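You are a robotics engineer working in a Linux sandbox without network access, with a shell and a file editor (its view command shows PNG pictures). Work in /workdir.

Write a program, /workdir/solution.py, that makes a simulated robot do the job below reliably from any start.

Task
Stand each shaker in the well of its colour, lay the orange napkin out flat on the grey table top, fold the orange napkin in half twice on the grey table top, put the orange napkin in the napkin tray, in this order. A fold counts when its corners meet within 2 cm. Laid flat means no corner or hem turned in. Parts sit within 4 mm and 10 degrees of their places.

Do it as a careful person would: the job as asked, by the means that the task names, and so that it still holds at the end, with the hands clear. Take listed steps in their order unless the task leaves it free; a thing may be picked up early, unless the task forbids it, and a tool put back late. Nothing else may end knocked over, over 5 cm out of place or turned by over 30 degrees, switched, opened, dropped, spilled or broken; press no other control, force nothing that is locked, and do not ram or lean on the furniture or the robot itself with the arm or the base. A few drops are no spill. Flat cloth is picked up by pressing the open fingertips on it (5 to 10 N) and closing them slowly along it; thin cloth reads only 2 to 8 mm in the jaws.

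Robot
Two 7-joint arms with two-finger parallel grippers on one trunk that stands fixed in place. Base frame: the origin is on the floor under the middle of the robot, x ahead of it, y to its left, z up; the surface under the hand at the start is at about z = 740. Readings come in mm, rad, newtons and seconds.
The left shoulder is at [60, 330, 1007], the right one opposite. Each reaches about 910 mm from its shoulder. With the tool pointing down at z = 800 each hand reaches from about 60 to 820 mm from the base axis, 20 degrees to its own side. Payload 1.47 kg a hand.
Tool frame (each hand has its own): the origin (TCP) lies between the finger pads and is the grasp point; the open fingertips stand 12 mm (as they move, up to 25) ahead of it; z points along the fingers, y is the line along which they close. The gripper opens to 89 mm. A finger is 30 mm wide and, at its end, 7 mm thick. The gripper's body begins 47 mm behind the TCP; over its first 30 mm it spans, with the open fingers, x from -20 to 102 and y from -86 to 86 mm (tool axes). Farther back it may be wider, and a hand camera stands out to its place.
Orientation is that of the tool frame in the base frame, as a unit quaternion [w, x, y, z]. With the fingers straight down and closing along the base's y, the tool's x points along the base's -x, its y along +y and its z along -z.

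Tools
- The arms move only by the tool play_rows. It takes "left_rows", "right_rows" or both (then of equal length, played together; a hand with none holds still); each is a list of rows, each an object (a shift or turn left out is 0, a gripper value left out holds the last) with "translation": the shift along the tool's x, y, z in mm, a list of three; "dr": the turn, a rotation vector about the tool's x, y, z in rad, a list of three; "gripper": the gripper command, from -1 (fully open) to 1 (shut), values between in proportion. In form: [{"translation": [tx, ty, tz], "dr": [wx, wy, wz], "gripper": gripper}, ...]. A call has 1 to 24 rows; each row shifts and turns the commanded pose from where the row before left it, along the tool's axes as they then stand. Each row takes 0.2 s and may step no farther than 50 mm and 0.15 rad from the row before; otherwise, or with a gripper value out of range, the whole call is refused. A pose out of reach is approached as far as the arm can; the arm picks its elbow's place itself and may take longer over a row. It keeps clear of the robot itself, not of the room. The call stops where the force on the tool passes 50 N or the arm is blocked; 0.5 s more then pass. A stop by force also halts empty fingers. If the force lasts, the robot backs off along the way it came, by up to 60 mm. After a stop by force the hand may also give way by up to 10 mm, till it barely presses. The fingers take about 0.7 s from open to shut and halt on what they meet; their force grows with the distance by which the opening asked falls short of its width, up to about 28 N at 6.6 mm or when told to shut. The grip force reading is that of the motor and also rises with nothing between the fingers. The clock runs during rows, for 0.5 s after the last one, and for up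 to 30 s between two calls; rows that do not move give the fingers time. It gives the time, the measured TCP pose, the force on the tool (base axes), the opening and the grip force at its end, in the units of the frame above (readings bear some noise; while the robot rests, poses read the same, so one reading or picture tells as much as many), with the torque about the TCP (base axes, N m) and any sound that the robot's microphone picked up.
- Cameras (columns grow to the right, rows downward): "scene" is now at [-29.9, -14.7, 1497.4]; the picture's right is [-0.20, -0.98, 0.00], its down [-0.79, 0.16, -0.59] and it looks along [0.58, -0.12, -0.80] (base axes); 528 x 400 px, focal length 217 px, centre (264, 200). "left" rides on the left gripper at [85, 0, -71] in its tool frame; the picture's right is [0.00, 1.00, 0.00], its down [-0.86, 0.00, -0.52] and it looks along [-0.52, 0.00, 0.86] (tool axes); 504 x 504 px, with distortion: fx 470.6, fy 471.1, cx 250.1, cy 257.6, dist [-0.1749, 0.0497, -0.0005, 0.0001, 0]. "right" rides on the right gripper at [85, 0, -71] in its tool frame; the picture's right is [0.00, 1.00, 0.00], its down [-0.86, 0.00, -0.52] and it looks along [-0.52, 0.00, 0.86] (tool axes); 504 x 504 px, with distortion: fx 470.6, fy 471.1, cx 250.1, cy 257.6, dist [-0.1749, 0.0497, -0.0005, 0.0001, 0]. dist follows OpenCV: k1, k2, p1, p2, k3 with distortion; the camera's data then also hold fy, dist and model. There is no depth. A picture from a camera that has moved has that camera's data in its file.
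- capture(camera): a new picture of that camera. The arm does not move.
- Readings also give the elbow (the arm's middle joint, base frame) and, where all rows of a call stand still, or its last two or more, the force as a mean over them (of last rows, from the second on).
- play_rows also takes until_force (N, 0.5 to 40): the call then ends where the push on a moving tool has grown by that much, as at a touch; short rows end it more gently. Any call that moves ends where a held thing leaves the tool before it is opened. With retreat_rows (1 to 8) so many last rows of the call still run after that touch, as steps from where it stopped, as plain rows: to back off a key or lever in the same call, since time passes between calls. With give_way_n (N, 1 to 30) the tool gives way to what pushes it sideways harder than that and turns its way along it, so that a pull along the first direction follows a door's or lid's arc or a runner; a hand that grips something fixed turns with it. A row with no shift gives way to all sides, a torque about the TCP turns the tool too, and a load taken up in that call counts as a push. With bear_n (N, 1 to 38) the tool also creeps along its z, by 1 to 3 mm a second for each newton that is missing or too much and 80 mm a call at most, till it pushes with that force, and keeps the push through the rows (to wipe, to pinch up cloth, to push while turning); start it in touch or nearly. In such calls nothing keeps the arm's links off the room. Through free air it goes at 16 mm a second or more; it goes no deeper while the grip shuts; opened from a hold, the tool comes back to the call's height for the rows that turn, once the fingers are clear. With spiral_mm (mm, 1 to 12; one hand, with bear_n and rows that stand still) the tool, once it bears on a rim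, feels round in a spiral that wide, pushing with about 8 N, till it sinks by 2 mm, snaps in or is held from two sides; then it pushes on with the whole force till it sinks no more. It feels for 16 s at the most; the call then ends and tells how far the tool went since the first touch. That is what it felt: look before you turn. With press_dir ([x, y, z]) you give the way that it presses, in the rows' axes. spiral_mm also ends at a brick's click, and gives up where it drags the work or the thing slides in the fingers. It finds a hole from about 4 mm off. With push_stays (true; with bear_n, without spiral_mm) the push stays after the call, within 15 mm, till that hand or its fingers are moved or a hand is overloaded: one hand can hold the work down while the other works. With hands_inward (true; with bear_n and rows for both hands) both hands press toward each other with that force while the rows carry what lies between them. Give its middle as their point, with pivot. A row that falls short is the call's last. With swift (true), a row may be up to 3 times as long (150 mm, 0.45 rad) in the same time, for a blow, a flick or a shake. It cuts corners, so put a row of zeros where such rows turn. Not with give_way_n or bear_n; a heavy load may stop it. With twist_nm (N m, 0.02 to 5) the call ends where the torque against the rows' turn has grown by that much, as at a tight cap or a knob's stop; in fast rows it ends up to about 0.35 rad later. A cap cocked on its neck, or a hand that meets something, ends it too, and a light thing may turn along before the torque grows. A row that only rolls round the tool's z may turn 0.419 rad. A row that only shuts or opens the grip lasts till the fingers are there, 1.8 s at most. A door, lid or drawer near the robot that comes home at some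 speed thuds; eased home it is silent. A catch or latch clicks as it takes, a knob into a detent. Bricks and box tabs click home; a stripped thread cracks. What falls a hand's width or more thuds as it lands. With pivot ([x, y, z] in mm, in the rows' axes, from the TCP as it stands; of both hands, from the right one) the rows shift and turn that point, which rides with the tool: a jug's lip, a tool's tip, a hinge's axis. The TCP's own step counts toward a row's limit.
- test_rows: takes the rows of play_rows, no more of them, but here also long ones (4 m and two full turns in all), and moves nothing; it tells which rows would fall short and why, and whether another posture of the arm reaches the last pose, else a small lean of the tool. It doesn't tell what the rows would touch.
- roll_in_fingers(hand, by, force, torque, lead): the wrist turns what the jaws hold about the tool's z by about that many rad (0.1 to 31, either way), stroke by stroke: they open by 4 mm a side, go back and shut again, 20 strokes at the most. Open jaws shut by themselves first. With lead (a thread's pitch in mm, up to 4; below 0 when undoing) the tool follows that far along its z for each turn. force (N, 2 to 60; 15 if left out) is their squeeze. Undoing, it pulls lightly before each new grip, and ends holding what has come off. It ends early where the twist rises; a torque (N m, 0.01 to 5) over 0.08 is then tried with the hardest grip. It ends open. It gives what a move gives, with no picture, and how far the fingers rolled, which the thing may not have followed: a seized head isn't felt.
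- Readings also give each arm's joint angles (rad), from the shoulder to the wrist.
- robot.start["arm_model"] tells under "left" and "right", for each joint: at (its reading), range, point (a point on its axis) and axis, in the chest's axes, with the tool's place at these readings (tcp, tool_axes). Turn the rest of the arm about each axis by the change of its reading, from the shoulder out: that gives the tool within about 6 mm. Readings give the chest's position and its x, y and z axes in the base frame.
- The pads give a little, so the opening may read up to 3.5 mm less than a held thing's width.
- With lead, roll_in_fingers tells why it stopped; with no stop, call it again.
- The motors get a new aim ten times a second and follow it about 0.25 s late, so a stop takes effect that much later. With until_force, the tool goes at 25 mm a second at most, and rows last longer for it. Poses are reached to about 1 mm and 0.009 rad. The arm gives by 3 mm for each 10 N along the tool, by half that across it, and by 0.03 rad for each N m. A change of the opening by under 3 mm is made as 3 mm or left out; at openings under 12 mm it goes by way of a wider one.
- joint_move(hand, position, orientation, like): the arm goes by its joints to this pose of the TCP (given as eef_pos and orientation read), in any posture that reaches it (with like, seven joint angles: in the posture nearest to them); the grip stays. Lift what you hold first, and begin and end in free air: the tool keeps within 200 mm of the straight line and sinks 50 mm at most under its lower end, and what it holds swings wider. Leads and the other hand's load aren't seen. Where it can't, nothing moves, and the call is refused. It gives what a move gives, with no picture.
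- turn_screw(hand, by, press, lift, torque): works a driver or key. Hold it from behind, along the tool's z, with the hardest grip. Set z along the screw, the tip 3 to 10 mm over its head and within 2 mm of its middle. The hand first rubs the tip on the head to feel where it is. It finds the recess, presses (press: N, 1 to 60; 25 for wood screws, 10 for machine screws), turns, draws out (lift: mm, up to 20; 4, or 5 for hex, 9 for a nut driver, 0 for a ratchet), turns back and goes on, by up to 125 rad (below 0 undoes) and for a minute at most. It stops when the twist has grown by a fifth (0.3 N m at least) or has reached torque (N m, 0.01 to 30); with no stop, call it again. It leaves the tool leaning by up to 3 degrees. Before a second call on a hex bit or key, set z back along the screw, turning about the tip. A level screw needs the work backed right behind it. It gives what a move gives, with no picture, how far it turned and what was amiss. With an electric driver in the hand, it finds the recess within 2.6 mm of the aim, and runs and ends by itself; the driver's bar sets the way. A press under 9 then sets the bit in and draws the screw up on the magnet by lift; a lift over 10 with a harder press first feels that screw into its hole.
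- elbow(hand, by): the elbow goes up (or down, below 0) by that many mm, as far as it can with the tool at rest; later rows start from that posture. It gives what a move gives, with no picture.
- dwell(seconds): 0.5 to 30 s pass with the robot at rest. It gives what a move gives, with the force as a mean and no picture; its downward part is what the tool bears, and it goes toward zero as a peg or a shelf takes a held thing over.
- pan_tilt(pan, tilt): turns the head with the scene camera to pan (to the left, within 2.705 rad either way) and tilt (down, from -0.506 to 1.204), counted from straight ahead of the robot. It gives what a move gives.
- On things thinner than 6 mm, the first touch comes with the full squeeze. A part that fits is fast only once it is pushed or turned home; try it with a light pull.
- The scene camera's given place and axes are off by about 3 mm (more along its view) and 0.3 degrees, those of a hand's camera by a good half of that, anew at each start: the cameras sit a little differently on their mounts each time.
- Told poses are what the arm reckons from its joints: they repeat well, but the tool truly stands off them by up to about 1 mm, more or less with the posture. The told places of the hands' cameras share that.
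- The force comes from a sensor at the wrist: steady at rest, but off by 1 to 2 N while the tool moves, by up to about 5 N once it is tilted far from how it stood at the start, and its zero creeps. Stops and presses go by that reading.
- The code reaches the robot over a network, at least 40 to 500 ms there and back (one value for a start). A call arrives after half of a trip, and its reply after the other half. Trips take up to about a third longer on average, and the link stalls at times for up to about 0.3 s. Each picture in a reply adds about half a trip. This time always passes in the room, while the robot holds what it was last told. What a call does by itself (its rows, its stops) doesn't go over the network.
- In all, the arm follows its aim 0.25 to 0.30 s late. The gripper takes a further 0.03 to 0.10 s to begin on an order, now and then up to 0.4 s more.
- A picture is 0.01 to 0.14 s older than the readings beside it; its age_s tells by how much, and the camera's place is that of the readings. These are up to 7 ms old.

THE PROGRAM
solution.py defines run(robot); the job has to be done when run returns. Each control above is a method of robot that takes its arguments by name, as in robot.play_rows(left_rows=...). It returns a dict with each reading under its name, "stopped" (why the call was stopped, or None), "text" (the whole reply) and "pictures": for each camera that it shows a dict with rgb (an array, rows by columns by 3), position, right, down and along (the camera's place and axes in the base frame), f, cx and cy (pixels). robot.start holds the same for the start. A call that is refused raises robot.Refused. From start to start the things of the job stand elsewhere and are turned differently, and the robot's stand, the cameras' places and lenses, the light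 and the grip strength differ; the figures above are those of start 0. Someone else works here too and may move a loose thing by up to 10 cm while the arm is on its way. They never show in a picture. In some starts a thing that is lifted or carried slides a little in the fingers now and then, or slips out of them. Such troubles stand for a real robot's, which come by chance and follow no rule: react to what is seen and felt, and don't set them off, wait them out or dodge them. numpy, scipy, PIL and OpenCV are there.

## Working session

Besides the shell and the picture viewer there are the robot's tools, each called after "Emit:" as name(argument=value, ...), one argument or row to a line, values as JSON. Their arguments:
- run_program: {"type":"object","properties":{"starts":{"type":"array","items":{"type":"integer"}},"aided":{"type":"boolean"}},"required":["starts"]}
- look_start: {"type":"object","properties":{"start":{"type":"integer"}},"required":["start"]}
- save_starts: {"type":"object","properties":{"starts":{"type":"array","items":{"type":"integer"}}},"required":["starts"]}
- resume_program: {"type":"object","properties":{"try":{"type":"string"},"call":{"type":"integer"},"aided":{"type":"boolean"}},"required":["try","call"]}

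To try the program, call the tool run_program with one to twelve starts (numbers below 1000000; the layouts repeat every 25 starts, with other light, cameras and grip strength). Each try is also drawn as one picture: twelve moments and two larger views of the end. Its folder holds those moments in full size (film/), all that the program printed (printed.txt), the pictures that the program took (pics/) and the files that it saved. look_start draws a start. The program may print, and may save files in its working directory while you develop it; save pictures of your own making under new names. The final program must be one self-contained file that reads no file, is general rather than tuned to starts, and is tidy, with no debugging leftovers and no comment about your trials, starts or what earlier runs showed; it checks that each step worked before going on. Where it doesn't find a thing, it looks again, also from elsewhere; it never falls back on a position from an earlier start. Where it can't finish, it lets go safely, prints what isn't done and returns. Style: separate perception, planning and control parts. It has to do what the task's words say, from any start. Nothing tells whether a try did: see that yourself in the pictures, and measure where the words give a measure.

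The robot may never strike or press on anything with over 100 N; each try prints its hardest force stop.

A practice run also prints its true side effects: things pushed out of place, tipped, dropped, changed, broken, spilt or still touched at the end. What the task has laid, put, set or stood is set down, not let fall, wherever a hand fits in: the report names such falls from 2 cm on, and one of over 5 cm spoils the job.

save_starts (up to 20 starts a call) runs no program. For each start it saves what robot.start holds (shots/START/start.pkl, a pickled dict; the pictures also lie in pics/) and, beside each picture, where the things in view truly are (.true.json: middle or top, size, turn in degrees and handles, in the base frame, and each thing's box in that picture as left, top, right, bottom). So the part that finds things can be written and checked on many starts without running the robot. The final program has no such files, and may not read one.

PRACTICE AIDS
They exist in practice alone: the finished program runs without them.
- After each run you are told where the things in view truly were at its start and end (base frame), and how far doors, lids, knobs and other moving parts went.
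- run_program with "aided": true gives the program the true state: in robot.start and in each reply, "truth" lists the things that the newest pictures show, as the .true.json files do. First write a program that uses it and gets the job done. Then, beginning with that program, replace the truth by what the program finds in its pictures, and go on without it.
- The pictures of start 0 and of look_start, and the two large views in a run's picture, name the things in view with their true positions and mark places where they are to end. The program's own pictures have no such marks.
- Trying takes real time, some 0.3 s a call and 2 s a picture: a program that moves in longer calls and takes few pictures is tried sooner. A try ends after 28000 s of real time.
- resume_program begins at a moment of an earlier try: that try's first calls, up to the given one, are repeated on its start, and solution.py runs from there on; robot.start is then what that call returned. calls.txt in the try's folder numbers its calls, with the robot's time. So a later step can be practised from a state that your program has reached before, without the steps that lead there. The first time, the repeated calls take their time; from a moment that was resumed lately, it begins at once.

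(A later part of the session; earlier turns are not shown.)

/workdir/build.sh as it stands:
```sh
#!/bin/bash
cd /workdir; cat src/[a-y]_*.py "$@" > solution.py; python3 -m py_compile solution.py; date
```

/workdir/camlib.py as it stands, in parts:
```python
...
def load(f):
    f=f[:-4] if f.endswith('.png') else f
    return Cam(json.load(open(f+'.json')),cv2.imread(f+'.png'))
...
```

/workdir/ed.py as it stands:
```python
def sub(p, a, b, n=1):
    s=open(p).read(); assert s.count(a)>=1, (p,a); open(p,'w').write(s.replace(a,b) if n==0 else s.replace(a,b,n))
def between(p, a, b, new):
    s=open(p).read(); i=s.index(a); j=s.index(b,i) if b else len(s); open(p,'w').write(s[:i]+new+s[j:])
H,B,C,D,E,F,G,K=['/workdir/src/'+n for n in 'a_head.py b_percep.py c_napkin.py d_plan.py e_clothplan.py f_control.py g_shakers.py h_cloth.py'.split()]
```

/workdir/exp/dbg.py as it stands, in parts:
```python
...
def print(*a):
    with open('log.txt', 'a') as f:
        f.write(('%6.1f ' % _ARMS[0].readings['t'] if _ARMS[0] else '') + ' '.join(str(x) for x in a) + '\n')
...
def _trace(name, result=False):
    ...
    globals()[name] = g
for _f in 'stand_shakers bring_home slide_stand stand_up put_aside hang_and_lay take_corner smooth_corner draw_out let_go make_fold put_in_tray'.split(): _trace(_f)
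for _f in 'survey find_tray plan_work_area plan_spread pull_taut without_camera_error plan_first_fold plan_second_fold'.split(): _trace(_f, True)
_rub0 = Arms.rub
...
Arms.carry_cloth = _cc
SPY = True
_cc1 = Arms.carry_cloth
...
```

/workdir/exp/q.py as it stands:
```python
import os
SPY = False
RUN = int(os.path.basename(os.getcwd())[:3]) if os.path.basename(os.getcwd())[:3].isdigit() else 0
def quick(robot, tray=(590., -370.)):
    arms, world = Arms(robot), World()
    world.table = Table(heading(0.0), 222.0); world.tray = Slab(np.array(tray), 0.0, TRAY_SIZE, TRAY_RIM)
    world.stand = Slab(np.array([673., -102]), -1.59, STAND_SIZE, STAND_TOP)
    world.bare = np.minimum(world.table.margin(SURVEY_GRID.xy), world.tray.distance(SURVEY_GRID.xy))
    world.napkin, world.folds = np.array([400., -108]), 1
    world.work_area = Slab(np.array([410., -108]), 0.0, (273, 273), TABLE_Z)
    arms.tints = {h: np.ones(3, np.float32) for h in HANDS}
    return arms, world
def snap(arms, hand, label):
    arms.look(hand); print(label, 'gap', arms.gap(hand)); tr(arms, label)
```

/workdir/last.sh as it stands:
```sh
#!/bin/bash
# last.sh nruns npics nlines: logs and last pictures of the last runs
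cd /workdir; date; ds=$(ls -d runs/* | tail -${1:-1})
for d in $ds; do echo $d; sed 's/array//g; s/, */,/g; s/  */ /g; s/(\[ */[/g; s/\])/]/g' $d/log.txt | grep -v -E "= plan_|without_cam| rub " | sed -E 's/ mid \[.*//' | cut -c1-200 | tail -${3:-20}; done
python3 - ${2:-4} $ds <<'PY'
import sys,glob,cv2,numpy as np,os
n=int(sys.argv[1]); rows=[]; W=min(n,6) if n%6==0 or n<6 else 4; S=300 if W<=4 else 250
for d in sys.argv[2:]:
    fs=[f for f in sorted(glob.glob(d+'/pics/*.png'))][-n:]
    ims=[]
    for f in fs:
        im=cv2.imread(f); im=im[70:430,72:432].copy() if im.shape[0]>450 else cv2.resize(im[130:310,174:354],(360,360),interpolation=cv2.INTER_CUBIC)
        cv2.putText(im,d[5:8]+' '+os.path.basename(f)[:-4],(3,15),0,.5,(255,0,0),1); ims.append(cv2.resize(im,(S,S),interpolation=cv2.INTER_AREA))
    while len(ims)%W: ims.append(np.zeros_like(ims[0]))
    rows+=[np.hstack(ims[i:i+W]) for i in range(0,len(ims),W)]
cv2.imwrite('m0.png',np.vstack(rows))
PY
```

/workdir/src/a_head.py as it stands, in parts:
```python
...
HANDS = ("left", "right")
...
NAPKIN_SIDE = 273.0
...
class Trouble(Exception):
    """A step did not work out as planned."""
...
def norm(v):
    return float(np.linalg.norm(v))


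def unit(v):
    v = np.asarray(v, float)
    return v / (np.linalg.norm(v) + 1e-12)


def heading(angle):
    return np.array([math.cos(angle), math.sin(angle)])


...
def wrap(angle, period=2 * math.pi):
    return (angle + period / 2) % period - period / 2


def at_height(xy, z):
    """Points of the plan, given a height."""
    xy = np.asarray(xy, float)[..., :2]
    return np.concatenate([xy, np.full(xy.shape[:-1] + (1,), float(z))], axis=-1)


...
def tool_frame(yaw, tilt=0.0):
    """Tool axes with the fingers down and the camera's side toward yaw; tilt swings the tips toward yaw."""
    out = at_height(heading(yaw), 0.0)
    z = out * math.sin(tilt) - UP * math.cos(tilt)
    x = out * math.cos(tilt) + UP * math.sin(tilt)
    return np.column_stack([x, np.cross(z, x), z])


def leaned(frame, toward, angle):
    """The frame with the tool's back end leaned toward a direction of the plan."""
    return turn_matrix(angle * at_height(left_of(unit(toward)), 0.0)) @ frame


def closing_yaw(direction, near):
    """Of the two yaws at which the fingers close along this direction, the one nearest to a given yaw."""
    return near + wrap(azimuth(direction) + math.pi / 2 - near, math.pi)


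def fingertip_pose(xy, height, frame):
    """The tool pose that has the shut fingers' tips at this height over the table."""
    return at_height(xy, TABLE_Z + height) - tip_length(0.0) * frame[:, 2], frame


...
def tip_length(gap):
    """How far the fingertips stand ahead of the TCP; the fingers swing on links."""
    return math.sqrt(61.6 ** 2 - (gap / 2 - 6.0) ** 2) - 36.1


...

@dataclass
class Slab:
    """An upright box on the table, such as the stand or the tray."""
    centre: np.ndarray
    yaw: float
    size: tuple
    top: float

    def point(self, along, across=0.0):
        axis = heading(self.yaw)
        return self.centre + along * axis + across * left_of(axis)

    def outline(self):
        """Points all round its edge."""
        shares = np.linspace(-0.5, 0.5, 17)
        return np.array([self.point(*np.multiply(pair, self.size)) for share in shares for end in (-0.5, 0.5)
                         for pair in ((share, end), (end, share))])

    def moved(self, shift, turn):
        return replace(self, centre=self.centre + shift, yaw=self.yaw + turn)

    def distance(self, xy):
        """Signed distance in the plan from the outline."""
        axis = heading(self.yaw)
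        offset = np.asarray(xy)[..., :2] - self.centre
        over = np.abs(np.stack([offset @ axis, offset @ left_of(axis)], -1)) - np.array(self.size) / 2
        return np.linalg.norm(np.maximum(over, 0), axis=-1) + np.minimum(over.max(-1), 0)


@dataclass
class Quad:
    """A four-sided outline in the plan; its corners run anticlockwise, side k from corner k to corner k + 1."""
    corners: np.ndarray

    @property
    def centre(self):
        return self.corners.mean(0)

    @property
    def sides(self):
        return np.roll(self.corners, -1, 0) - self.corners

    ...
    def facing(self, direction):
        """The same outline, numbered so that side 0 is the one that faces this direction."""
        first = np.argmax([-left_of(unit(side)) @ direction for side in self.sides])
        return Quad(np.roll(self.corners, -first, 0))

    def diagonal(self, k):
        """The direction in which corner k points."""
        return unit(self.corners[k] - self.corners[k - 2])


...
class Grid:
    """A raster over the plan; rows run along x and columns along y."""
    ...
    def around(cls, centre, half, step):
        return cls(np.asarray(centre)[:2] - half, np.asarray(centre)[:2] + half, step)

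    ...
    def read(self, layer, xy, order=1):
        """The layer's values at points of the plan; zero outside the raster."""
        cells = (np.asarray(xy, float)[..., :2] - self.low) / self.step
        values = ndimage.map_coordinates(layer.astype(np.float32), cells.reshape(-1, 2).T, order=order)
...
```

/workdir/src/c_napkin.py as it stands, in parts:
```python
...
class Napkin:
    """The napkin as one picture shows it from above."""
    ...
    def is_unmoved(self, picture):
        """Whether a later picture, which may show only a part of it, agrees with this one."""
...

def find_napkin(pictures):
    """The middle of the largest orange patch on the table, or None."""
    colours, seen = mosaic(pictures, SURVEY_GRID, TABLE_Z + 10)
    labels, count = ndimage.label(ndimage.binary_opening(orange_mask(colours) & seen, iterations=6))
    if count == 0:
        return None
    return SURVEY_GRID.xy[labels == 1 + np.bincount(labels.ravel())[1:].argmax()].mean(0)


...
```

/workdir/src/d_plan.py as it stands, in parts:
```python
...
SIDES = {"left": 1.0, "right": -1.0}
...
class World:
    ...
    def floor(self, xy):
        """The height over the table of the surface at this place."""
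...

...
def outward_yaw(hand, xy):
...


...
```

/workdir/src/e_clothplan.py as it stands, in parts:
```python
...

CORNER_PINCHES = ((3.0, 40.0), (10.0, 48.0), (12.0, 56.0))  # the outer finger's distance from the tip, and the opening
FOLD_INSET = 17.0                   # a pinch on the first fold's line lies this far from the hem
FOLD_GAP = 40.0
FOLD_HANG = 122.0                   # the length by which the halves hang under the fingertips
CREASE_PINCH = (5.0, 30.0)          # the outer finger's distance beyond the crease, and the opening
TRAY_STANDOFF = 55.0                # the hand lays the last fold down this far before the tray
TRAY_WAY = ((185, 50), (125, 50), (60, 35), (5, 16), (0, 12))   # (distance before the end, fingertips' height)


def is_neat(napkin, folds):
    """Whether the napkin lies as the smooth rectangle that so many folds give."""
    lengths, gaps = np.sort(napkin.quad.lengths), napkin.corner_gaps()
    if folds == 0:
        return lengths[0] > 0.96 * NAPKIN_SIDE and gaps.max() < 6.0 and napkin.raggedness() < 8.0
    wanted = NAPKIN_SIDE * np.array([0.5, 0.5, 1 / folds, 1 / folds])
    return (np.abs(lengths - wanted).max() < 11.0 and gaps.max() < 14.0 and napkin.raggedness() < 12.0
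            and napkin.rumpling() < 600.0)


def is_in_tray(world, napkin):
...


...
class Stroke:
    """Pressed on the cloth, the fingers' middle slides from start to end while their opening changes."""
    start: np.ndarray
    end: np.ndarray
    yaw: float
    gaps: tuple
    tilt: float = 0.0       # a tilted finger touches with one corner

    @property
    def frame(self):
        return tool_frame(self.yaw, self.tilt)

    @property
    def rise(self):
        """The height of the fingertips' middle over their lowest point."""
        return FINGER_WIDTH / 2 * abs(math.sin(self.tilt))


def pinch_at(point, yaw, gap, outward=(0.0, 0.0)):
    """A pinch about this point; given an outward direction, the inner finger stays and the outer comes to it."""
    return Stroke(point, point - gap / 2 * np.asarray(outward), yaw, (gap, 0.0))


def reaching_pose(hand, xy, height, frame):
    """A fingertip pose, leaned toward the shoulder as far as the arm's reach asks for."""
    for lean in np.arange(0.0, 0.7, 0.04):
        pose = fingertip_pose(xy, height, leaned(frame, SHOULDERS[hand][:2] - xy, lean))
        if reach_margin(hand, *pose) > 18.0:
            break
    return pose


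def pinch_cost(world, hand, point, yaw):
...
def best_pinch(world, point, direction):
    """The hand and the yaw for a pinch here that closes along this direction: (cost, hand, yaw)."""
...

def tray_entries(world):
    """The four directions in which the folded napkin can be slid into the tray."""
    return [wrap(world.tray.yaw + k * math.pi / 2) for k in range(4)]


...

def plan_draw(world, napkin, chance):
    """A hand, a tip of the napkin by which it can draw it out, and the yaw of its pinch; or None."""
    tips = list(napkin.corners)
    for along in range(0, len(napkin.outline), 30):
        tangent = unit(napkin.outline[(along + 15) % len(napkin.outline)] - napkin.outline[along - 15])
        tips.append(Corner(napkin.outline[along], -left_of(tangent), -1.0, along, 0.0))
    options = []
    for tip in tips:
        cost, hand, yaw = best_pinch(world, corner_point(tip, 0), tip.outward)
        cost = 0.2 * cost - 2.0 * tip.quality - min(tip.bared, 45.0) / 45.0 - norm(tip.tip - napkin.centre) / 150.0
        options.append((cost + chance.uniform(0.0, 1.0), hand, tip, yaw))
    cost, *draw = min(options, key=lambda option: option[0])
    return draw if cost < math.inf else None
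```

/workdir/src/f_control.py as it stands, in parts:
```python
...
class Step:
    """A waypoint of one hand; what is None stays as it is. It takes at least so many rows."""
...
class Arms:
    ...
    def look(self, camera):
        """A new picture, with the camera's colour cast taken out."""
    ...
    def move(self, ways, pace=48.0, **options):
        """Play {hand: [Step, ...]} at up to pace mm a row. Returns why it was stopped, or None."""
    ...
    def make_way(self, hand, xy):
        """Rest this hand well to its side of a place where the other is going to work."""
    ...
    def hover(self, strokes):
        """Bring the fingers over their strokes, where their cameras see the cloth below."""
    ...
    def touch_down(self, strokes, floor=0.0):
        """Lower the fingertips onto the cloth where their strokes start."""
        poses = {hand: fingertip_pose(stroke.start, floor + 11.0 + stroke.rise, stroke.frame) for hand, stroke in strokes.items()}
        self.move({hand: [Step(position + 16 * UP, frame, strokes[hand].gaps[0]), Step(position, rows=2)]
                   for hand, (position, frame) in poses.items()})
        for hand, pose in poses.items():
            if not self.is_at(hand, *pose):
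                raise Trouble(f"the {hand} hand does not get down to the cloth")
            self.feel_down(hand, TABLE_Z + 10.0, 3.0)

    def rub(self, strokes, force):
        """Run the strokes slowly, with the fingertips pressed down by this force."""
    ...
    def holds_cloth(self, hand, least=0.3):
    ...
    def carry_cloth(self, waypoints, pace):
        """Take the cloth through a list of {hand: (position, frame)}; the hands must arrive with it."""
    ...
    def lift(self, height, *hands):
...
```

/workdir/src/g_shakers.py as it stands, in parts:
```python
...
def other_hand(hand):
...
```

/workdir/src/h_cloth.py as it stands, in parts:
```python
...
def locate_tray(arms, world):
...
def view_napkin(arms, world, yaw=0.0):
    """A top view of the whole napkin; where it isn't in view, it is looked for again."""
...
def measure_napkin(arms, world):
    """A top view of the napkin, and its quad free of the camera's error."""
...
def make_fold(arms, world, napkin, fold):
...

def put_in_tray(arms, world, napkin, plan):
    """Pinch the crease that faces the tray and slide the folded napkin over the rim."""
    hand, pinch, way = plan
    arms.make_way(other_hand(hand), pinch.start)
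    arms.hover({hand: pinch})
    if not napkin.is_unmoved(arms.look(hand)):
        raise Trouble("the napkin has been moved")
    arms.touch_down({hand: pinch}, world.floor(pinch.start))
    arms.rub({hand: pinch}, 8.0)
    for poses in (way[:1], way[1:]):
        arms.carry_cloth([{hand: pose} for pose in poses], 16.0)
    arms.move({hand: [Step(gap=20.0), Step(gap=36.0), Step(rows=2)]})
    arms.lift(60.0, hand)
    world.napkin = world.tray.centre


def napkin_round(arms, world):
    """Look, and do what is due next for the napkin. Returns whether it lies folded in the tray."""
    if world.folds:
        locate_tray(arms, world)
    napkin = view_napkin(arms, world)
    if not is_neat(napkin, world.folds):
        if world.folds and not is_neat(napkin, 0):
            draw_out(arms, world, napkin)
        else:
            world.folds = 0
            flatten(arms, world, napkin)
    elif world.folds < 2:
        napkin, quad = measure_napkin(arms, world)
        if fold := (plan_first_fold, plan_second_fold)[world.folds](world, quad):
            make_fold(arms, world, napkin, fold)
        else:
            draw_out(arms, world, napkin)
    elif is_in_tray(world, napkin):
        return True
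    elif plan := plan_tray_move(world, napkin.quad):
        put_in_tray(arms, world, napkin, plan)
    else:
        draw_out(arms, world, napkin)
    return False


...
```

```bash
cd /workdir && sed -n 1,110p src/b_percep.py; cat src/g_shakers.py
```

```text
# ======================================================================================================
# Perception
# ======================================================================================================

SURVEY_GRID = Grid((130, -700), (1120, 560), 2.0)
HUE_BANDS = {"red": (-20, 10), "yellow": (40, 62), "green": (80, 150), "blue": (198, 240)}
PAINT = {"red": (0.62, 0.20, 0.17), "yellow": (0.76, 0.62, 0.20), "green": (0.27, 0.45, 0.23),
         "black": (0.20, 0.20, 0.20), "blue": (0.21, 0.36, 0.58), "wood": (0.62, 0.43, 0.25)}


class Picture:
    """A camera's picture with its geometry; a hand's own fingers are masked."""

    def __init__(self, data, tool=None, gap=FULL_GAP):
        self.rgb = np.asarray(data["rgb"], np.float32) / 255.0
        self.place = np.array(data["position"], float)
        self.axes = np.array([data["right"], data["down"], data["along"]], float)
        self.focal = np.array([data["f"], data.get("fy", data["f"])], float)
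        self.centre = np.array([data["cx"], data["cy"]], float)
        self.lens = np.array(data.get("dist", np.zeros(5)), float)
        self.clear = np.ones(self.rgb.shape[:2], np.uint8)
        if tool is not None:
            self._mask_fingers(*tool, gap)

    def _mask_fingers(self, position, frame, gap):
        for low, high in gripper_boxes(gap)[:6]:
            corners = np.array(np.meshgrid(*zip(low - 1.0, high + 1.0))).reshape(3, -1).T
            pixels = self.project(position + corners @ frame.T)
            cv2.fillConvexPoly(self.clear, cv2.convexHull(pixels.astype(np.int32)), 0)

    def project(self, points):
        local = (np.asarray(points, float) - self.place) @ self.axes.T
        x, y = np.moveaxis(np.clip(local[..., :2] / np.maximum(local[..., 2:], 1.0), -3, 3), -1, 0)
        k1, k2, p1, p2, k3 = self.lens
        r2 = x * x + y * y
        gain = 1 + r2 * (k1 + r2 * (k2 + r2 * k3))
        bent = np.stack([x * gain + 2 * p1 * x * y + p2 * (r2 + 2 * x * x),
                         y * gain + p1 * (r2 + 2 * y * y) + 2 * p2 * x * y], -1)
        return bent * self.focal + self.centre

    def sample(self, points):
        """The colours at an array of points (rows by columns by 3), and where they are in view."""
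        pixels = self.project(points).astype(np.float32)
        colours = cv2.remap(self.rgb, pixels, None, cv2.INTER_LINEAR, borderMode=cv2.BORDER_REPLICATE)
        return colours, cv2.remap(self.clear, pixels, None, cv2.INTER_NEAREST) > 0

    def top_view(self, grid, z):
        return self.sample(at_height(grid.xy, z))

    def slide(self, point, z):
        """The point at height z on the same line of sight."""
        ray = np.asarray(point) - self.place
        return self.place + ray * ((z - self.place[2]) / ray[..., 2:])

    def seen_from(self, origin, axes):
        """The same picture, with its geometry given in another frame; axes holds that frame's axes as rows."""
        other = copy.copy(self)
        other.place, other.axes = axes @ (self.place - origin), self.axes @ axes.T
        return other

    def table_tint(self):
        """The colour that the grey table shows in this picture, with brightness 1."""
        colours, seen = self.top_view(Grid((340, -380), (900, 340), 8.0), TABLE_Z)
        colours = colours[seen]
        _, saturation, value = hsv(colours)
        tint = np.median(colours[(saturation < 0.33) & (value > 0.2) & (value < 0.97)], axis=0)
        return tint / tint.mean()


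def hsv(colours):
    """Hue (degrees, -60 to 300), saturation and value."""
    colours = np.asarray(colours, np.float32)
    converted = cv2.cvtColor(colours.reshape(-1, 1, 3), cv2.COLOR_RGB2HSV).reshape(colours.shape)
    return (converted[..., 0] + 60) % 360 - 60, converted[..., 1], converted[..., 2]


def paint_mask(colours, name):
    hue, saturation, value = hsv(colours)
    low, high = HUE_BANDS[name]
    return (hue > low) & (hue < high) & (saturation > 0.3) & (value > 0.08)


def wood_mask(colours):
    hue, saturation, _ = hsv(colours)
    return (hue > 24) & (hue < 42) & (saturation > 0.25)


def mosaic(pictures, grid, z):
    """A top view from several pictures; each cell comes from the camera most nearly above it."""
    colours = np.zeros(grid.shape + (3,), np.float32)
    best = np.full(grid.shape, np.inf)
    for picture in pictures:
        view, seen = picture.top_view(grid, z)
        slant = np.linalg.norm(grid.xy - picture.place[:2], axis=-1) / (picture.place[2] - z)
        better = seen & (slant < best)
        colours[better], best[better] = view[better], slant[better]
    return colours, np.isfinite(best)


def peak_offset(score, row, column):
    """The offset of a peak from its cell, by a parabola along each axis."""
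    if not (0 < row < score.shape[0] - 1 and 0 < column < score.shape[1] - 1):
        return np.zeros(2)
    before = np.array([score[row - 1, column], score[row, column - 1]])
    after = np.array([score[row + 1, column], score[row, column + 1]])
    return 0.5 * (after - before) / np.maximum(2 * score[row, column] - before - after, 1e-6)


# ---- shakers -----------------------------------------------------------------------------------------

# ======================================================================================================
# The job's steps
# ======================================================================================================

SURVEYS = (     # places of the hands' cameras; each further set is used only while something is missing
    ({"left": (410, 110, 1270), "right": (410, -310, 1270)}, {"left": (720, 110, 1270), "right": (700, -320, 1270)}),
    ({"left": (540, 320, 1290), "right": (540, -60, 1290)}, {"left": (700, 380, 1270), "right": (690, -90, 1270)}),
)


def other_hand(hand):
    return HANDS[1 - HANDS.index(hand)]


def interpret(world, above, slanted):
    """Renew what is known from pictures of the whole table. Returns the names of what they do not show."""
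    world.table = world.table or find_table(above)
    if world.table is None:
        return ["table's edge"]
    found = {"stand": find_stand(above), "tray": find_tray(above, world.table), "napkin": find_napkin(above)}
    missing = [name for name, thing in found.items() if thing is None]
    for name in found.keys() - missing:
        setattr(world, name, found[name])
    if world.stand is None:
        return missing
    world.standing = name_shakers(above + [slanted], standing_caps(above, world.table, world.stand), world.standing)
    lying = {colour: find_lying(above, colour, world.table, world.stand) for colour in COLOURS if colour not in world.standing}
    world.lying = {colour: shaker for colour, shaker in lying.items() if shaker}
    world.bare = bare_table(above, world.table, [slab for slab in (world.stand, world.tray) if slab])
    return missing + [f"{colour} shaker" for colour, shaker in lying.items() if not shaker]


def survey(arms, world):
    """Look over the whole table, from more places if anything is not seen. Returns the names of what is missing."""
    arms.rest()
    slanted, above = arms.look("scene"), []
    for stations in SURVEYS:
        for station in stations:
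            arms.travel({hand: camera_pose(place) for hand, place in station.items()}, FULL_GAP)
            above += [arms.look(hand) for hand in station]
        missing = interpret(world, above, slanted)
        if not missing:
            break
    return missing


# ---- shakers -----------------------------------------------------------------------------------------

def grip_rigid(arms, hand, position, frame, width, name):
    """From above this pose, lower the open fingers round a thing and shut them on it."""
    arms.move({hand: [Step(position + 42 * UP, frame)]})
    if arms.feel_down(hand, position[2], 4.0):
        raise Trouble(f"the fingers met something on their way round the {name}")
    arms.move({hand: [Step(gap=width + 4), Step(gap=0.0), Step()]})
    if not arms.holds(hand, width):
        raise Trouble(f"the {name} is not in the fingers")


def set_down(arms, hand, z):
    """Lower the held shaker till it rests, at about this height of the TCP, and leave it."""
    arms.move({hand: [Step(at_height(arms.position(hand), min(arms.position(hand)[2], z + 22.0)))]}, pace=25.0)
    arms.feel_down(hand, z - 12.0, 4.0)
    arms.set_gap(arms.gap(hand) + 12.0, hand)
    arms.lift(50.0, hand)


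def grasp_shaker(arms, world, colour, plan):
    """Take a standing shaker after a close look at it."""
    hand, cap, frame = plan.hand, world.standing.pop(colour), tool_frame(plan.pick_yaw, plan.tilt)
    arms.rest(other_hand(hand))
    arms.travel({hand: (cap + (LOOK_RISE - GRASP_DEPTH) * UP, frame)}, PICK_GAP)
    caps = find_caps(arms.look(hand), Grid.around(cap, 24, 0.5), cap[2])
    if not caps:
        raise Trouble(f"the {colour} shaker is not where it stood")
    grip_rigid(arms, hand, at_height(caps[0][1], cap[2] - GRASP_DEPTH), frame, 2 * SHAKER_RADIUS, f"{colour} shaker")


def held_cap(arms, hand, picture, colour):
    cap = measure_cap(picture, arms.position(hand) + GRASP_DEPTH * UP, 12)
    if cap is None or not arms.holds(hand, 2 * SHAKER_RADIUS):
        raise Trouble(f"the {colour} shaker has left the fingers")
    return cap


def seat_shaker(arms, world, colour, hand, height_error):
    """From the place before its well, look at the well and at the held shaker and put the one in the other."""
    picture = arms.look(hand)
    picture.place[2] -= height_error
    position, frame = arms.pose(hand)
    foot_to_tcp = position - held_cap(arms, hand, picture, colour) + SHAKER_HEIGHT * UP
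    well = measure_ring(picture, well_of(world.stand, colour), colour)
    if well is None:
        raise Trouble(f"the {colour} well is not where it was")
    arms.move({hand: [Step(at_height(well + foot_to_tcp[:2], position[2]))]}, pace=25.0)
    arms.settle(hand, at_height(well, STAND_TOP + 5) + foot_to_tcp, frame)
    floor = WELL_FLOOR + foot_to_tcp[2]
    arms.feel_down(hand, floor - 6, 4.0)
    for search in ({}, {"spiral_mm": 4.0}):
        if arms.position(hand)[2] > floor + 8:
            arms.move({hand: [Step(rows=8)]}, bear_n=8.0, press_dir=arms.down_in_tool(hand), **search)
    if arms.position(hand)[2] > floor + 8:
        raise Trouble(f"the {colour} shaker does not enter its well")
    arms.set_gap(RELEASE_GAP, hand)
    arms.lift(40.0, hand)
    world.standing[colour] = at_height(well, WELL_FLOOR + SHAKER_HEIGHT)


def bring_home(arms, world, colour, plan):
    """Carry a standing shaker to its well; if it cannot be seated, it is put back."""
    hand, cap = plan.hand, world.standing[colour]
    grasp_shaker(arms, world, colour, plan)
    start = arms.position(hand)
    way = [Step(*pose) for pose in plan_carry(world, colour, start, plan)[:-1]]
    height_error = held_cap(arms, hand, arms.look(hand), colour)[2] - cap[2]
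    try:
        arms.move({hand: way + [Step()]}, pace=30.0)
        seat_shaker(arms, world, colour, hand, height_error)
    except Trouble:
        if arms.holds(hand, 2 * SHAKER_RADIUS):
            arms.move({hand: [Step(at_height(arms.position(hand), way[-1].position[2]))] + way[::-1]}, pace=30.0)
            set_down(arms, hand, start[2])
        raise


def put_aside(arms, world, colour, plan):
    """Stand a shaker on a free spot of the table."""
    grasp_shaker(arms, world, colour, plan)
    way = plan_carry(world, colour, arms.position(plan.hand), plan)
    if arms.move({plan.hand: [Step(*pose) for pose in way]}, pace=30.0):
        raise Trouble(f"the {colour} shaker has not got to the free spot")
    set_down(arms, plan.hand, plan.target[2] - GRASP_DEPTH)


def carry_lying(arms, colour, carry):
    grip_rigid(arms, carry.hand, *carry.poses[0], carry.width, f"{colour} shaker")
    if arms.move({carry.hand: [Step(*pose) for pose in carry.poses[1:-1]]}, pace=30.0):
        raise Trouble(f"the {colour} shaker has not got to the free spot")
    set_down(arms, carry.hand, carry.poses[-1][0][2])


def hover_over(arms, carry):
    position, frame = carry.poses[0]
    arms.rest(other_hand(carry.hand))
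    arms.travel({carry.hand: (position + LOOK_RISE * UP, frame)}, min(carry.width + 24.0, WIDE_GAP))


def stand_up(arms, world, colour):
    """Find the cap of a lying shaker and turn it upright; one that lies badly is first laid down in the open."""
    for shaker in cap_ends(world.lying[colour]):
        if carry := plan_stand_up(world, colour, shaker):
            hover_over(arms, carry)
            face = lying_cap(arms.look(carry.hand), shaker)
            if face is not None:
                shift = at_height(face - shaker.point(SHAKER_HEIGHT / 2), 0.0)
                carry.poses[:2] = [(position + shift, frame) for position, frame in carry.poses[:2]]
                return carry_lying(arms, colour, carry)
    carry = plan_relay(world, colour)
    if carry is None:
        raise Trouble(f"the {colour} shaker lies where no hand can take it")
    hover_over(arms, carry)
    return carry_lying(arms, colour, carry)


def slide_stand(arms, world, shift, turn):
    """Take the stand by its near end and slide it over the table."""
    grip = plan_stand_grip(world, shift, turn)
    if grip is None:
        raise Trouble("the stand cannot be slid")
    hand, start, end = grip
    arms.rest(other_hand(hand))
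    arms.travel({hand: (start[0] + LOOK_RISE * UP, start[1])}, WIDE_GAP)
    grip_rigid(arms, hand, *start, STAND_SIZE[1], "stand")
    stopped = arms.move({hand: [Step(*end, rows=16)]}, pace=6.0, until_force=20.0)
    arms.set_gap(WIDE_GAP, hand)
    arms.lift(70.0, hand)
    if stopped:
        raise Trouble("the stand has met something")


def seat_standing_shakers(arms, world):
    """Seat the shakers, those of the far wells first; one that cannot go straight to its well is set aside."""
    while todo := [colour for colour in COLOURS if not world.is_home(colour)]:
        todo.sort(key=lambda c: -min(norm(well_of(world.stand, c) - shoulder[:2]) for shoulder in SHOULDERS.values()))
        astray = [colour for colour in todo if world.stand.distance(world.standing[colour]) < 0]
        plans = ((c, plan_transfer(world, c, seated_cap(world.stand, c))) for c in ([] if astray else todo))
        if chosen := next(((colour, plan) for colour, plan in plans if plan), None):
            bring_home(arms, world, *chosen)
            continue
        plans = ((colour, plan_aside(world, colour)) for colour in astray or todo)
        if chosen := next(((colour, plan) for colour, plan in plans if plan), None):
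            return put_aside(arms, world, *chosen)
        raise Trouble("no hand can take the shakers that are left")
    return None


def shaker_round(arms, world):
    """Look, and do what is due next for the shakers. Returns whether they are all home."""
    if missing := survey(arms, world):
        raise Trouble("not in view: " + ", ".join(missing))
    todo = [colour for colour in COLOURS if not world.is_home(colour)]
    if world.lying:
        stand_up(arms, world, next(iter(world.lying)))
    elif not all(well_in_reach(world.stand, colour) for colour in todo):
        shift = plan_stand_shift(world)
        if shift is None:
            raise Trouble("the far wells cannot be brought within reach")
        slide_stand(arms, world, *shift)
        world.stand_shifts.append(shift)
    elif todo:
        seat_standing_shakers(arms, world)
    elif world.stand_shifts:
        shift, turn = world.stand_shifts.pop()
        slide_stand(arms, world, -shift, -turn)
    else:
        return True
    return False


def free_hands(arms):
    """Set down whatever rigid thing a hand still holds, and draw the hands up."""
    for hand in HANDS:
        if arms.position(hand)[2] < TRAVEL_Z + 30.0:
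            if arms.is_gripping(hand):
                arms.feel_down(hand, TABLE_Z + 24.0, 4.0)
            arms.set_gap(max(arms.gap(hand) + 12.0, RELEASE_GAP), hand)
            arms.lift(50.0, hand)


def stand_shakers(arms, world):
    for _ in range(16):
        try:
            if shaker_round(arms, world):
                return
        except Trouble as trouble:
            print(f"Trying again: {trouble}")
            free_hands(arms)
    raise Trouble("the shakers do not all get into their wells")
```

```bash
cd /workdir && cat > lay.py <<'E'
import json,glob
def layout(s):
    T={}
    for f in glob.glob(f'shots/{s}/pics/*.true.json'):
        d=json.load(open(f)); d=d if isinstance(d,list) else d.get('things',d)
        for t in d: T.setdefault(t['name'],{}).update(t)
    return T
if __name__=='__main__':
  for s in range(25):
    T=layout(s)
    g=lambda n: [round(v) for v in (T[n].get('middle') or T[n]['top'])[:2]] if n in T else None
    tn=lambda n: [v for k,v in T[n].items() if 'turn' in k][0] if n in T else None
    print(s,'table',g('grey table top'),'tray',g('napkin tray'),tn('napkin tray'),'stand',g('cruet stand'),tn('cruet stand'),'nap',g('orange napkin'),'shirt',g('teal t-shirt'))
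E
python3 lay.py
```

```text
Traceback (most recent call last):
  File "/workdir/lay.py", line 13, in <module>
    print(s,'table',g('grey table top'),'tray',g('napkin tray'),tn('napkin tray'),'stand',g('cruet stand'),tn('cruet stand'),'nap',g('orange napkin'),'shirt',g('teal t-shirt'))
                                                                ~~^^^^^^^^^^^^^^^
  File "/workdir/lay.py", line 12, in <lambda>
    tn=lambda n: [v for k,v in T[n].items() if 'turn' in k][0] if n in T else None
                 ~~~~~~~~~~~~~~~~~~~~~~~~~~~~~~~~~~~~~~~~~~^^^
IndexError: list index out of range
```

```bash
cd /workdir && python3 -c "
from lay import *
T=layout(2); print(T['napkin tray']); print(T['cruet stand'])"
```

```text
{'name': 'napkin tray', 'top': [590.0, -370.0, 745.0], 'size': [196.0, 196.0, 24.0], 'yaw': -90.0, 'centre': [590.0, -370.0, 752.0], 'tilt': 0, 'foot_top_z': [740.0, 764.0], 'box': [-19, 335, -10, 372]}
{'name': 'cruet stand', 'centre': [673.0, -102.0, 751.0], 'size': [288.0, 60.0, 22.0], 'yaw': -91.0, 'tilt': 0, 'foot_top_z': [740.0, 762.0], 'box': [-3, 332, 254, 391]}
```

```bash
cd /workdir && sed -i "s/T\[n\].get('middle')/T[n].get('centre')/; s/'turn' in k/'yaw' in k/" lay.py && python3 lay.py
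```

```text
0 table [580, 175] tray [590, -370] -90.0 stand [794, -65] -49.0 nap [325, -372] shirt [491, 310]
1 table [580, 175] tray [598, -348] -93.0 stand [817, -14] 105.0 nap [370, -376] shirt [491, 310]
2 table [580, 175] tray [590, -370] -90.0 stand [673, -102] -91.0 nap [344, -351] shirt [491, 310]
3 table [580, 175] tray [605, -369] -93.0 stand [685, -105] -90.0 nap [359, -329] shirt [491, 310]
4 table [580, 175] tray [590, -370] -90.0 stand [767, -34] -141.0 nap [334, -374] shirt None
5 table [580, 175] tray [590, -370] -90.0 stand [729, -102] -72.0 nap [377, -344] shirt [491, 310]
6 table [580, 175] tray [590, -370] -90.0 stand [757, 0] -81.0 nap [372, -375] shirt [491, 310]
7 table [580, 175] tray [613, -339] -93.0 stand [785, -49] -111.0 nap [341, -363] shirt [491, 310]
8 table [630, 175] tray [640, -370] -90.0 stand [731, -108] -89.0 nap [414, -328] shirt None
9 table [580, 175] tray [630, -361] -88.0 stand [649, -193] -6.0 nap [382, -374] shirt [491, 310]
10 table [580, 175] tray [590, -370] -90.0 stand [685, -105] -90.0 nap [366, -367] shirt [491, 310]
11 table [580, 175] tray [590, -370] -90.0 stand [687, -94] -92.0 nap [352, -380] shirt [491, 310]
12 table [580, 75] tray [610, -473] -88.0 stand [672, -203] -88.0 nap [350, -409] shirt [491, 210]
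13 table [580, 175] tray [590, -370] -90.0 stand [666, -106] -89.0 nap [321, -336] shirt [491, 310]
14 table [580, 175] tray [590, -370] -90.0 stand [792, -182] 81.0 nap [339, -382] shirt [491, 310]
15 table [580, 175] tray [698, -356] -100.0 stand [798, -27] -78.0 nap [352, -369] shirt [491, 310]
16 table [580, 175] tray [590, -370] -90.0 stand [688, -75] -90.0 nap [329, -333] shirt [491, 310]
17 table [580, 175] tray [642, -341] -93.0 stand [812, -68] 112.0 nap [354, -374] shirt [491, 310]
18 table [680, 375] tray [690, -170] -90.0 stand [876, 117] 45.0 nap [463, -144] shirt [591, 510]
19 table [580, 175] tray [590, -370] -90.0 stand [747, -105] -113.0 nap [357, -342] shirt [491, 310]
20 table [580, 175] tray [590, -370] -90.0 stand [695, -110] -88.0 nap [366, -341] shirt [491, 310]
21 table [580, 175] tray [590, -370] -90.0 stand [769, -183] 103.0 nap [356, -336] shirt [491, 310]
22 table [630, 125] tray [679, -423] -92.0 stand [735, -155] -90.0 nap [398, -393] shirt [541, 260]
23 table [680, 325] tray [711, -220] -92.0 stand [867, 118] -35.0 nap [458, -216] shirt None
24 table [580, 175] tray [630, -370] -92.0 stand [685, -105] -90.0 nap [344, -369] shirt [491, 310]
```

```bash
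cd /workdir && python3 - <<'E'
from ed import *
between(E,'CORNER_PINCHES =','def is_neat','''CORNER_PINCHES = ((3.0, 40.0), (10.0, 48.0), (12.0, 56.0))  # the outer finger's distance from the tip, and the opening
FOLD_INSET = 17.0                   # a pinch on the first fold's line lies this far from the hem
FOLD_GAP = 40.0
FOLD_HANG = 122.0                   # the length by which the halves hang under the fingertips
SWEEP_LEAD = 6.0                    # the outer finger of a sweep starts this far beyond the cloth
HEM_DEPTH, CREASE_DEPTH = 46.0, 30.0    # and the inner one stands this far inside
FLIP_RISE = ((-0.88, 0.42, 0.0), (-0.5, 0.8, 0.0), (0.05, 0.95, 0.0), (0.6, 0.62, -0.25))
FLIP_FALL = ((0.85, 0.35, 0.25), (1.0, 0.0, 0.5))   # place and height in radii about the fold's line, and the lean
TRAY_WAY = ((215, 16), (175, 45), (125, 45), (60, 32), (15, 16), (0, 12))   # distance before the end, fingertips' height


''')
between(E,'    tilt: float = 0.0','def pinch_at','''    lean: float = 0.0       # of the tool's back end, against the way of the stroke

    @property
    def frame(self):
        return leaned(tool_frame(self.yaw), self.start - self.end, self.lean)


''')
sub(E,'def reaching_pose','''def sweep_at(edge, outward, yaw, depth):
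    """A pinch through all layers: the inner finger holds them down, the outer runs on the table and pushes their edges."""
    gap = depth + SWEEP_LEAD
    return replace(pinch_at(edge + (SWEEP_LEAD - gap / 2) * outward, yaw, gap, outward), lean=0.035)


def reaching_pose''')
between(E,'def tray_entries','def plan_draw','''@dataclass
class Flip:
    """One hand takes one end of the folded strip and turns it over onto the other."""
    hand: str
    pinch: Stroke
    strip: Quad             # its side 0 is the end that is taken

    @property
    def ahead(self):
        return unit(self.strip.sides[1] - self.strip.sides[3])

    @property
    def radius(self):
        return (self.strip.centre - self.pinch.end) @ self.ahead + 3.0

    def pose(self, place, height, lean):
        return reaching_pose(self.hand, self.strip.centre + place * self.radius * self.ahead, max(height * self.radius, 14.0),
                             leaned(tool_frame(self.pinch.yaw), self.ahead, lean))

    def leaving(self):
        """Poses and openings by which the lower finger stays while the upper lets the hem spring open, and strokes it down."""
        landing, frame = self.pose(*FLIP_FALL[-1])
        upward = frame[:, 1] * np.sign(frame[2, 1])
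        way = [(3.0 * k, k, 11.0 * k) for k in range(1, 6)] + [(HEM_DEPTH + 20.0, 10.0, 55.0), (HEM_DEPTH + 30.0, 46.0, 55.0)]
        return [(landing + at_height(on * self.ahead, rise) + gap / 2 * upward + (tip_length(0.0) - tip_length(gap)) * frame[:, 2], frame, gap)
                for on, rise, gap in way]


def plan_second_fold(world, quad):
    """The flip that leaves the new crease toward the tray, else the other; or None."""
    along = unit(quad.sides[np.argmax(quad.lengths)])
    for outward in sorted((along, -along), key=lambda way: way @ (quad.centre - world.tray.centre)):
        strip = quad.facing(outward)
        outward, edge = unit(strip.sides[3] - strip.sides[1]), strip.corners[:2].mean(0)
        for hand in sorted(HANDS, key=lambda hand: -SIDES[hand] * strip.centre[1]):
            pinch = sweep_at(edge, outward, closing_yaw(outward, outward_yaw(hand, strip.centre)), HEM_DEPTH)
            if all(pinch_cost(world, hand, point, pinch.yaw) < math.inf for point in (pinch.start, 2 * strip.centre - pinch.start)):
                return Flip(hand, pinch, strip)
    return None


def plan_tray_move(world, quad):
    """The hand, its pinch on the first crease, and its way from there before the tray and over the rim; or None."""
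    ahead = heading(wrap(world.tray.yaw, math.pi / 2))
    quad = quad.facing(world.crease)
    outward, edge = unit(quad.sides[3] - quad.sides[1]), quad.corners[:2].mean(0)
    cost, hand, yaw = best_pinch(world, (edge + world.tray.centre) / 2, outward)
    pinch = sweep_at(edge, outward, yaw, CREASE_DEPTH)
    if pinch_cost(world, hand, pinch.start, yaw) == math.inf:
        return None
    end = world.tray.centre + (pinch.end - quad.centre) @ outward * ahead
    left = (end - pinch.end) @ ahead
    way = [(end - max(left, TRAY_WAY[0][0]) * ahead, 16.0)] if world.tray.distance(quad.centre) > 0 else []
    way += [(end - before * ahead, height) for before, height in TRAY_WAY if way or before < max(left, 1.0)]
    frame = tool_frame(closing_yaw(ahead, yaw))
    return hand, pinch, [fingertip_pose(pinch.end, 16.0, tool_frame(yaw)), *(reaching_pose(hand, *point, frame) for point in way)]


''')
sub(F,'floor + 11.0 + stroke.rise,','floor + 12.0,')
sub(C,'def find_napkin','''def corner_shift(picture, quad, numbers, z):
    """How far these corners of a quad have moved, as a close picture shows them; zero if it shows none."""
    close = Napkin(picture, Grid.around(quad.corners[numbers].mean(0), 120, 0.8), z)
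    shifts = [corner.tip - quad.corners[k] for corner in close.corners for k in numbers
              if norm(corner.tip - quad.corners[k]) < 35 and corner.outward @ quad.diagonal(k) > 0.85]
    return np.mean(shifts, axis=0) if shifts else np.zeros(2)


def find_napkin''')
between(K,'def put_in_tray','def napkin_round','''def sweep_up(arms, world, napkin, hand, pinch, thickness):
    """Take all layers at an edge of the folded napkin; in the jaws they must read this thick."""
    arms.make_way(other_hand(hand), napkin.centre)
    arms.hover({hand: pinch})
    if not napkin.is_unmoved(arms.look(hand)):
        raise Trouble("the napkin has been moved")
    arms.touch_down({hand: pinch}, world.floor(pinch.start))
    arms.rub({hand: pinch}, 10.0)
    if not arms.holds_cloth(hand, thickness):
        arms.rub({hand: Stroke(pinch.end, pinch.start, pinch.yaw, pinch.gaps[::-1])}, 4.0)
        raise Trouble("the fingers do not hold all layers of the napkin")


def flip_over(arms, world, napkin, flip):
    """Make the second fold; before the end is laid down, a look shows where the other end now lies."""
    hand = flip.hand
    sweep_up(arms, world, napkin, hand, flip.pinch, 3.5)
    arms.carry_cloth([{hand: flip.pose(*point)} for point in FLIP_RISE], 14.0)
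    arms.move({hand: [Step()]})
    shift = at_height(corner_shift(arms.look(hand), flip.strip, [2, 3], napkin.z), 0.0)
    arms.carry_cloth([{hand: (position + shift, frame)} for position, frame in (flip.pose(*point) for point in FLIP_FALL)], 14.0)
    arms.move({hand: [Step(position + shift, frame, gap, rows=2) for position, frame, gap in flip.leaving()]}, pace=10.0)
    world.napkin, world.folds = flip.strip.centre + NAPKIN_SIDE / 4 * flip.ahead, 2


def put_in_tray(arms, world, napkin, plan):
    """Slide the folded napkin over the tray's rim by its first crease; lifted clear, it would fall open."""
    hand, pinch, way = plan
    sweep_up(arms, world, napkin, hand, pinch, 1.3)
    for poses in (way[:2], way[2:]):
        if poses:
            arms.carry_cloth([{hand: pose} for pose in poses], 16.0)
    arms.move({hand: [Step(gap=20.0), Step(gap=36.0), Step(rows=2)]})
    arms.lift(60.0, hand)
    world.napkin = world.tray.centre


''')
sub(K,'''        if fold := (plan_first_fold, plan_second_fold)[world.folds](world, quad):
            make_fold(arms, world, napkin, fold)
''','''        plan, make = ((plan_first_fold, make_fold), (plan_second_fold, flip_over))[world.folds]
        if fold := plan(world, quad):
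            make(arms, world, napkin, fold)
''')
s=open('exp/dbg.py').read()
s=s.replace("make_fold put_in_tray'.split(): _trace(_f)","make_fold flip_over put_in_tray'.split(): _trace(_f)").replace("plan_first_fold plan_second_fold'","corner_shift'")
s=s[:s.index('SPY = True')]+"import os\n"+s[s.index("RUN = int"):s.index('def quick')]+s[s.index('def snap'):]
open('exp/dbg.py','w').write(s)
E
cat > exp/e25.py <<'E'
def run(robot):
    arms, world = quick(robot)
    world.napkin = np.array([410., -108]); world.crease = heading(0.0)
    napkin, quad = measure_napkin(arms, world)
    flip_over(arms, world, napkin, plan_second_fold(world, quad))
    print('CALL', arms.calls)
    locate_tray(arms, world)
    napkin = view_napkin(arms, world)
    put_in_tray(arms, world, napkin, plan_tray_move(world, napkin.quad))
    napkin = view_napkin(arms, world)
    print(is_in_tray(world, napkin), napkin.quad.centre - world.tray.centre)
E
./build.sh exp/dbg.py exp/q.py exp/e25.py
```

```text
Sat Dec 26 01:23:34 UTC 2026Traceback (most recent call last):
  File "<stdin>", line 144, in <module>
ValueError: substring not found
```

Emit:
resume_program(
  try="030_start2",
  call=165,
  aided=true,
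)

```text
start 2: the program ran to its end; ended at 391 s after 29 calls; force stops 0; side effects: none; picture: runs/047_start2/film.png
truly, at the start (base frame, mm): cruet stand middle [673.0, -102.0, 751.0], turned -91.0 degrees; paprika shaker middle [475.0, 7.0, 772.0], turned -10.0 degrees; garlic shaker middle [466.0, -67.0, 772.0], turned 72.0 degrees; parsley shaker middle [473.0, -139.0, 772.0], turned -88.0 degrees; pepper shaker middle [772.0, -175.0, 772.0], turned 21.0 degrees; sea salt shaker middle [578.0, -206.0, 772.0], turned -91.0 degrees; orange napkin middle [344.0, -351.0, 756.0], its own corners [[287.0, -282.0, 742.0], [277.0, -430.0, 743.0], [402.0, -436.0, 741.0], [391.0, -257.0, 741.0]], 36% lying open; grey table top top [580.0, 175.0, 740.0], turned 90.0 degrees; napkin tray top [590.0, -370.0, 745.0], turned -90.0 degrees; napkin tray middle [590.0, -370.0, 752.0], turned -90.0 degrees; teal t-shirt middle [491.0, 310.0, 742.0], its own corners (two of the hem, then the upper outer ends) [[259.0, 144.0, 742.0], [259.0, 477.0, 742.0], [606.0, 563.0, 743.0], [606.0, 58.0, 743.0]], the middle of its top edge [694.0, 310.0, 742.0], 100% lying open
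truly, at the end (base frame, mm): cruet stand middle [673.0, -102.0, 751.0], turned -91.0 degrees; paprika shaker middle [675.0, 10.0, 780.0], turned 11.0 degrees; garlic shaker middle [674.0, -47.0, 780.0], turned 94.0 degrees; parsley shaker middle [673.0, -103.0, 780.0], turned -43.0 degrees; pepper shaker middle [673.0, -158.0, 780.0], turned 75.0 degrees; sea salt shaker middle [671.0, -214.0, 780.0], turned -34.0 degrees; orange napkin middle [565.0, -372.0, 753.0], its own corners [[459.0, -373.0, 744.0], [543.0, -311.0, 747.0], [538.0, -303.0, 758.0], [456.0, -375.0, 741.0]], 31% lying open; grey table top top [580.0, 175.0, 740.0], turned 90.0 degrees; napkin tray top [590.0, -370.0, 745.0], turned -90.0 degrees; napkin tray middle [590.0, -370.0, 752.0], turned -90.0 degrees; teal t-shirt middle [491.0, 310.0, 742.0], its own corners (two of the hem, then the upper outer ends) [[259.0, 144.0, 742.0], [259.0, 477.0, 742.0], [606.0, 563.0, 743.0], [606.0, 58.0, 743.0]], the middle of its top edge [694.0, 310.0, 742.0], 100% lying open
```

```bash
cd /workdir && ./last.sh 1 6 50; tail -5 $(ls -d runs/* | tail -1)/printed.txt; grep rub $(ls -d runs/* | tail -1)/log.txt
```

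```text
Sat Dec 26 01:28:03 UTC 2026
runs/047_start2
 323.2 n0323.png area 0.505 len [137.3 276.9 134.6 271.8] gaps [7. 0.5 0.4 0.6] rag 5.4 rum 0
 323.2 TRUTH [[345,28,741],[348,-241,746],[349,-248,741],[346,25,741]] 0.5 754.0 sides [269,9,273,3] diag 276 266
 327.8 n0327.png area 0.503 len [137.4 276. 133.9 271.9] gaps [6.7 1. 0.3 0.2] rag 5.5 rum 0
 327.8 TRUTH [[345,28,741],[348,-241,746],[349,-248,741],[346,25,741]] 0.5 754.0 sides [269,9,273,3] diag 276 266
 344.0 carry ('r',[-0.9,0.5,-5. ],6.4)
 345.1 n0345c.png area 0.188 cut len [ 56.6 131.6 148.7 146.8] gaps [ 4.8 4.5 2.6 15.5] rag 77.0 rum 814
 348.4 carry ('r',[0.7,0.2,-0. ],6.4)
 353.3 CALL 14
 356.9 = find_tray Slab(centre=[590.,-367.],yaw=0.0,size=(196.0,196.0),top=764.0)
 360.5 n0360.png area 0.251 len [137.4 135.7 135.6 135.2] gaps [4.2 1.2 3.6 0.9] rag 3.2 rum 1530
 360.5 TRUTH [[347,36,742],[357,31,747],[357,29,754],[348,33,741]] 0.27 760.0 sides [12,7,16,3] diag 17 11
 360.5 > put_in_tray call 18 []
 378.5 carry ('r',[-2.7,-1.5,-5.2],2.0)
 383.0 carry ('r',[0.5,-0.6,-0.2],2.0)
 390.5 n0390.png area 0.305 len [179. 101.4 195.9 159.3] gaps [14.4 12.2 8.3 49.5] rag 29.2 rum 3179
 390.5 TRUTH [[459,-373,744],[543,-311,747],[538,-303,758],[456,-375,741]] 0.31 775.0 sides [104,14,110,5] diag 106 108
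 390.5 False [-26.1 2.5]
 340.1    rub ('r', (52.0, 0.0), array([ 413.9, -202.4,  765.8]), 7.2, array([-0.5, -2. ,  9.9]))
 373.0    rub ('r', (36.0, 0.0), array([456.7, -30.2, 766.8]), 2.0, array([1.4, 0.2, 9.7]))
```

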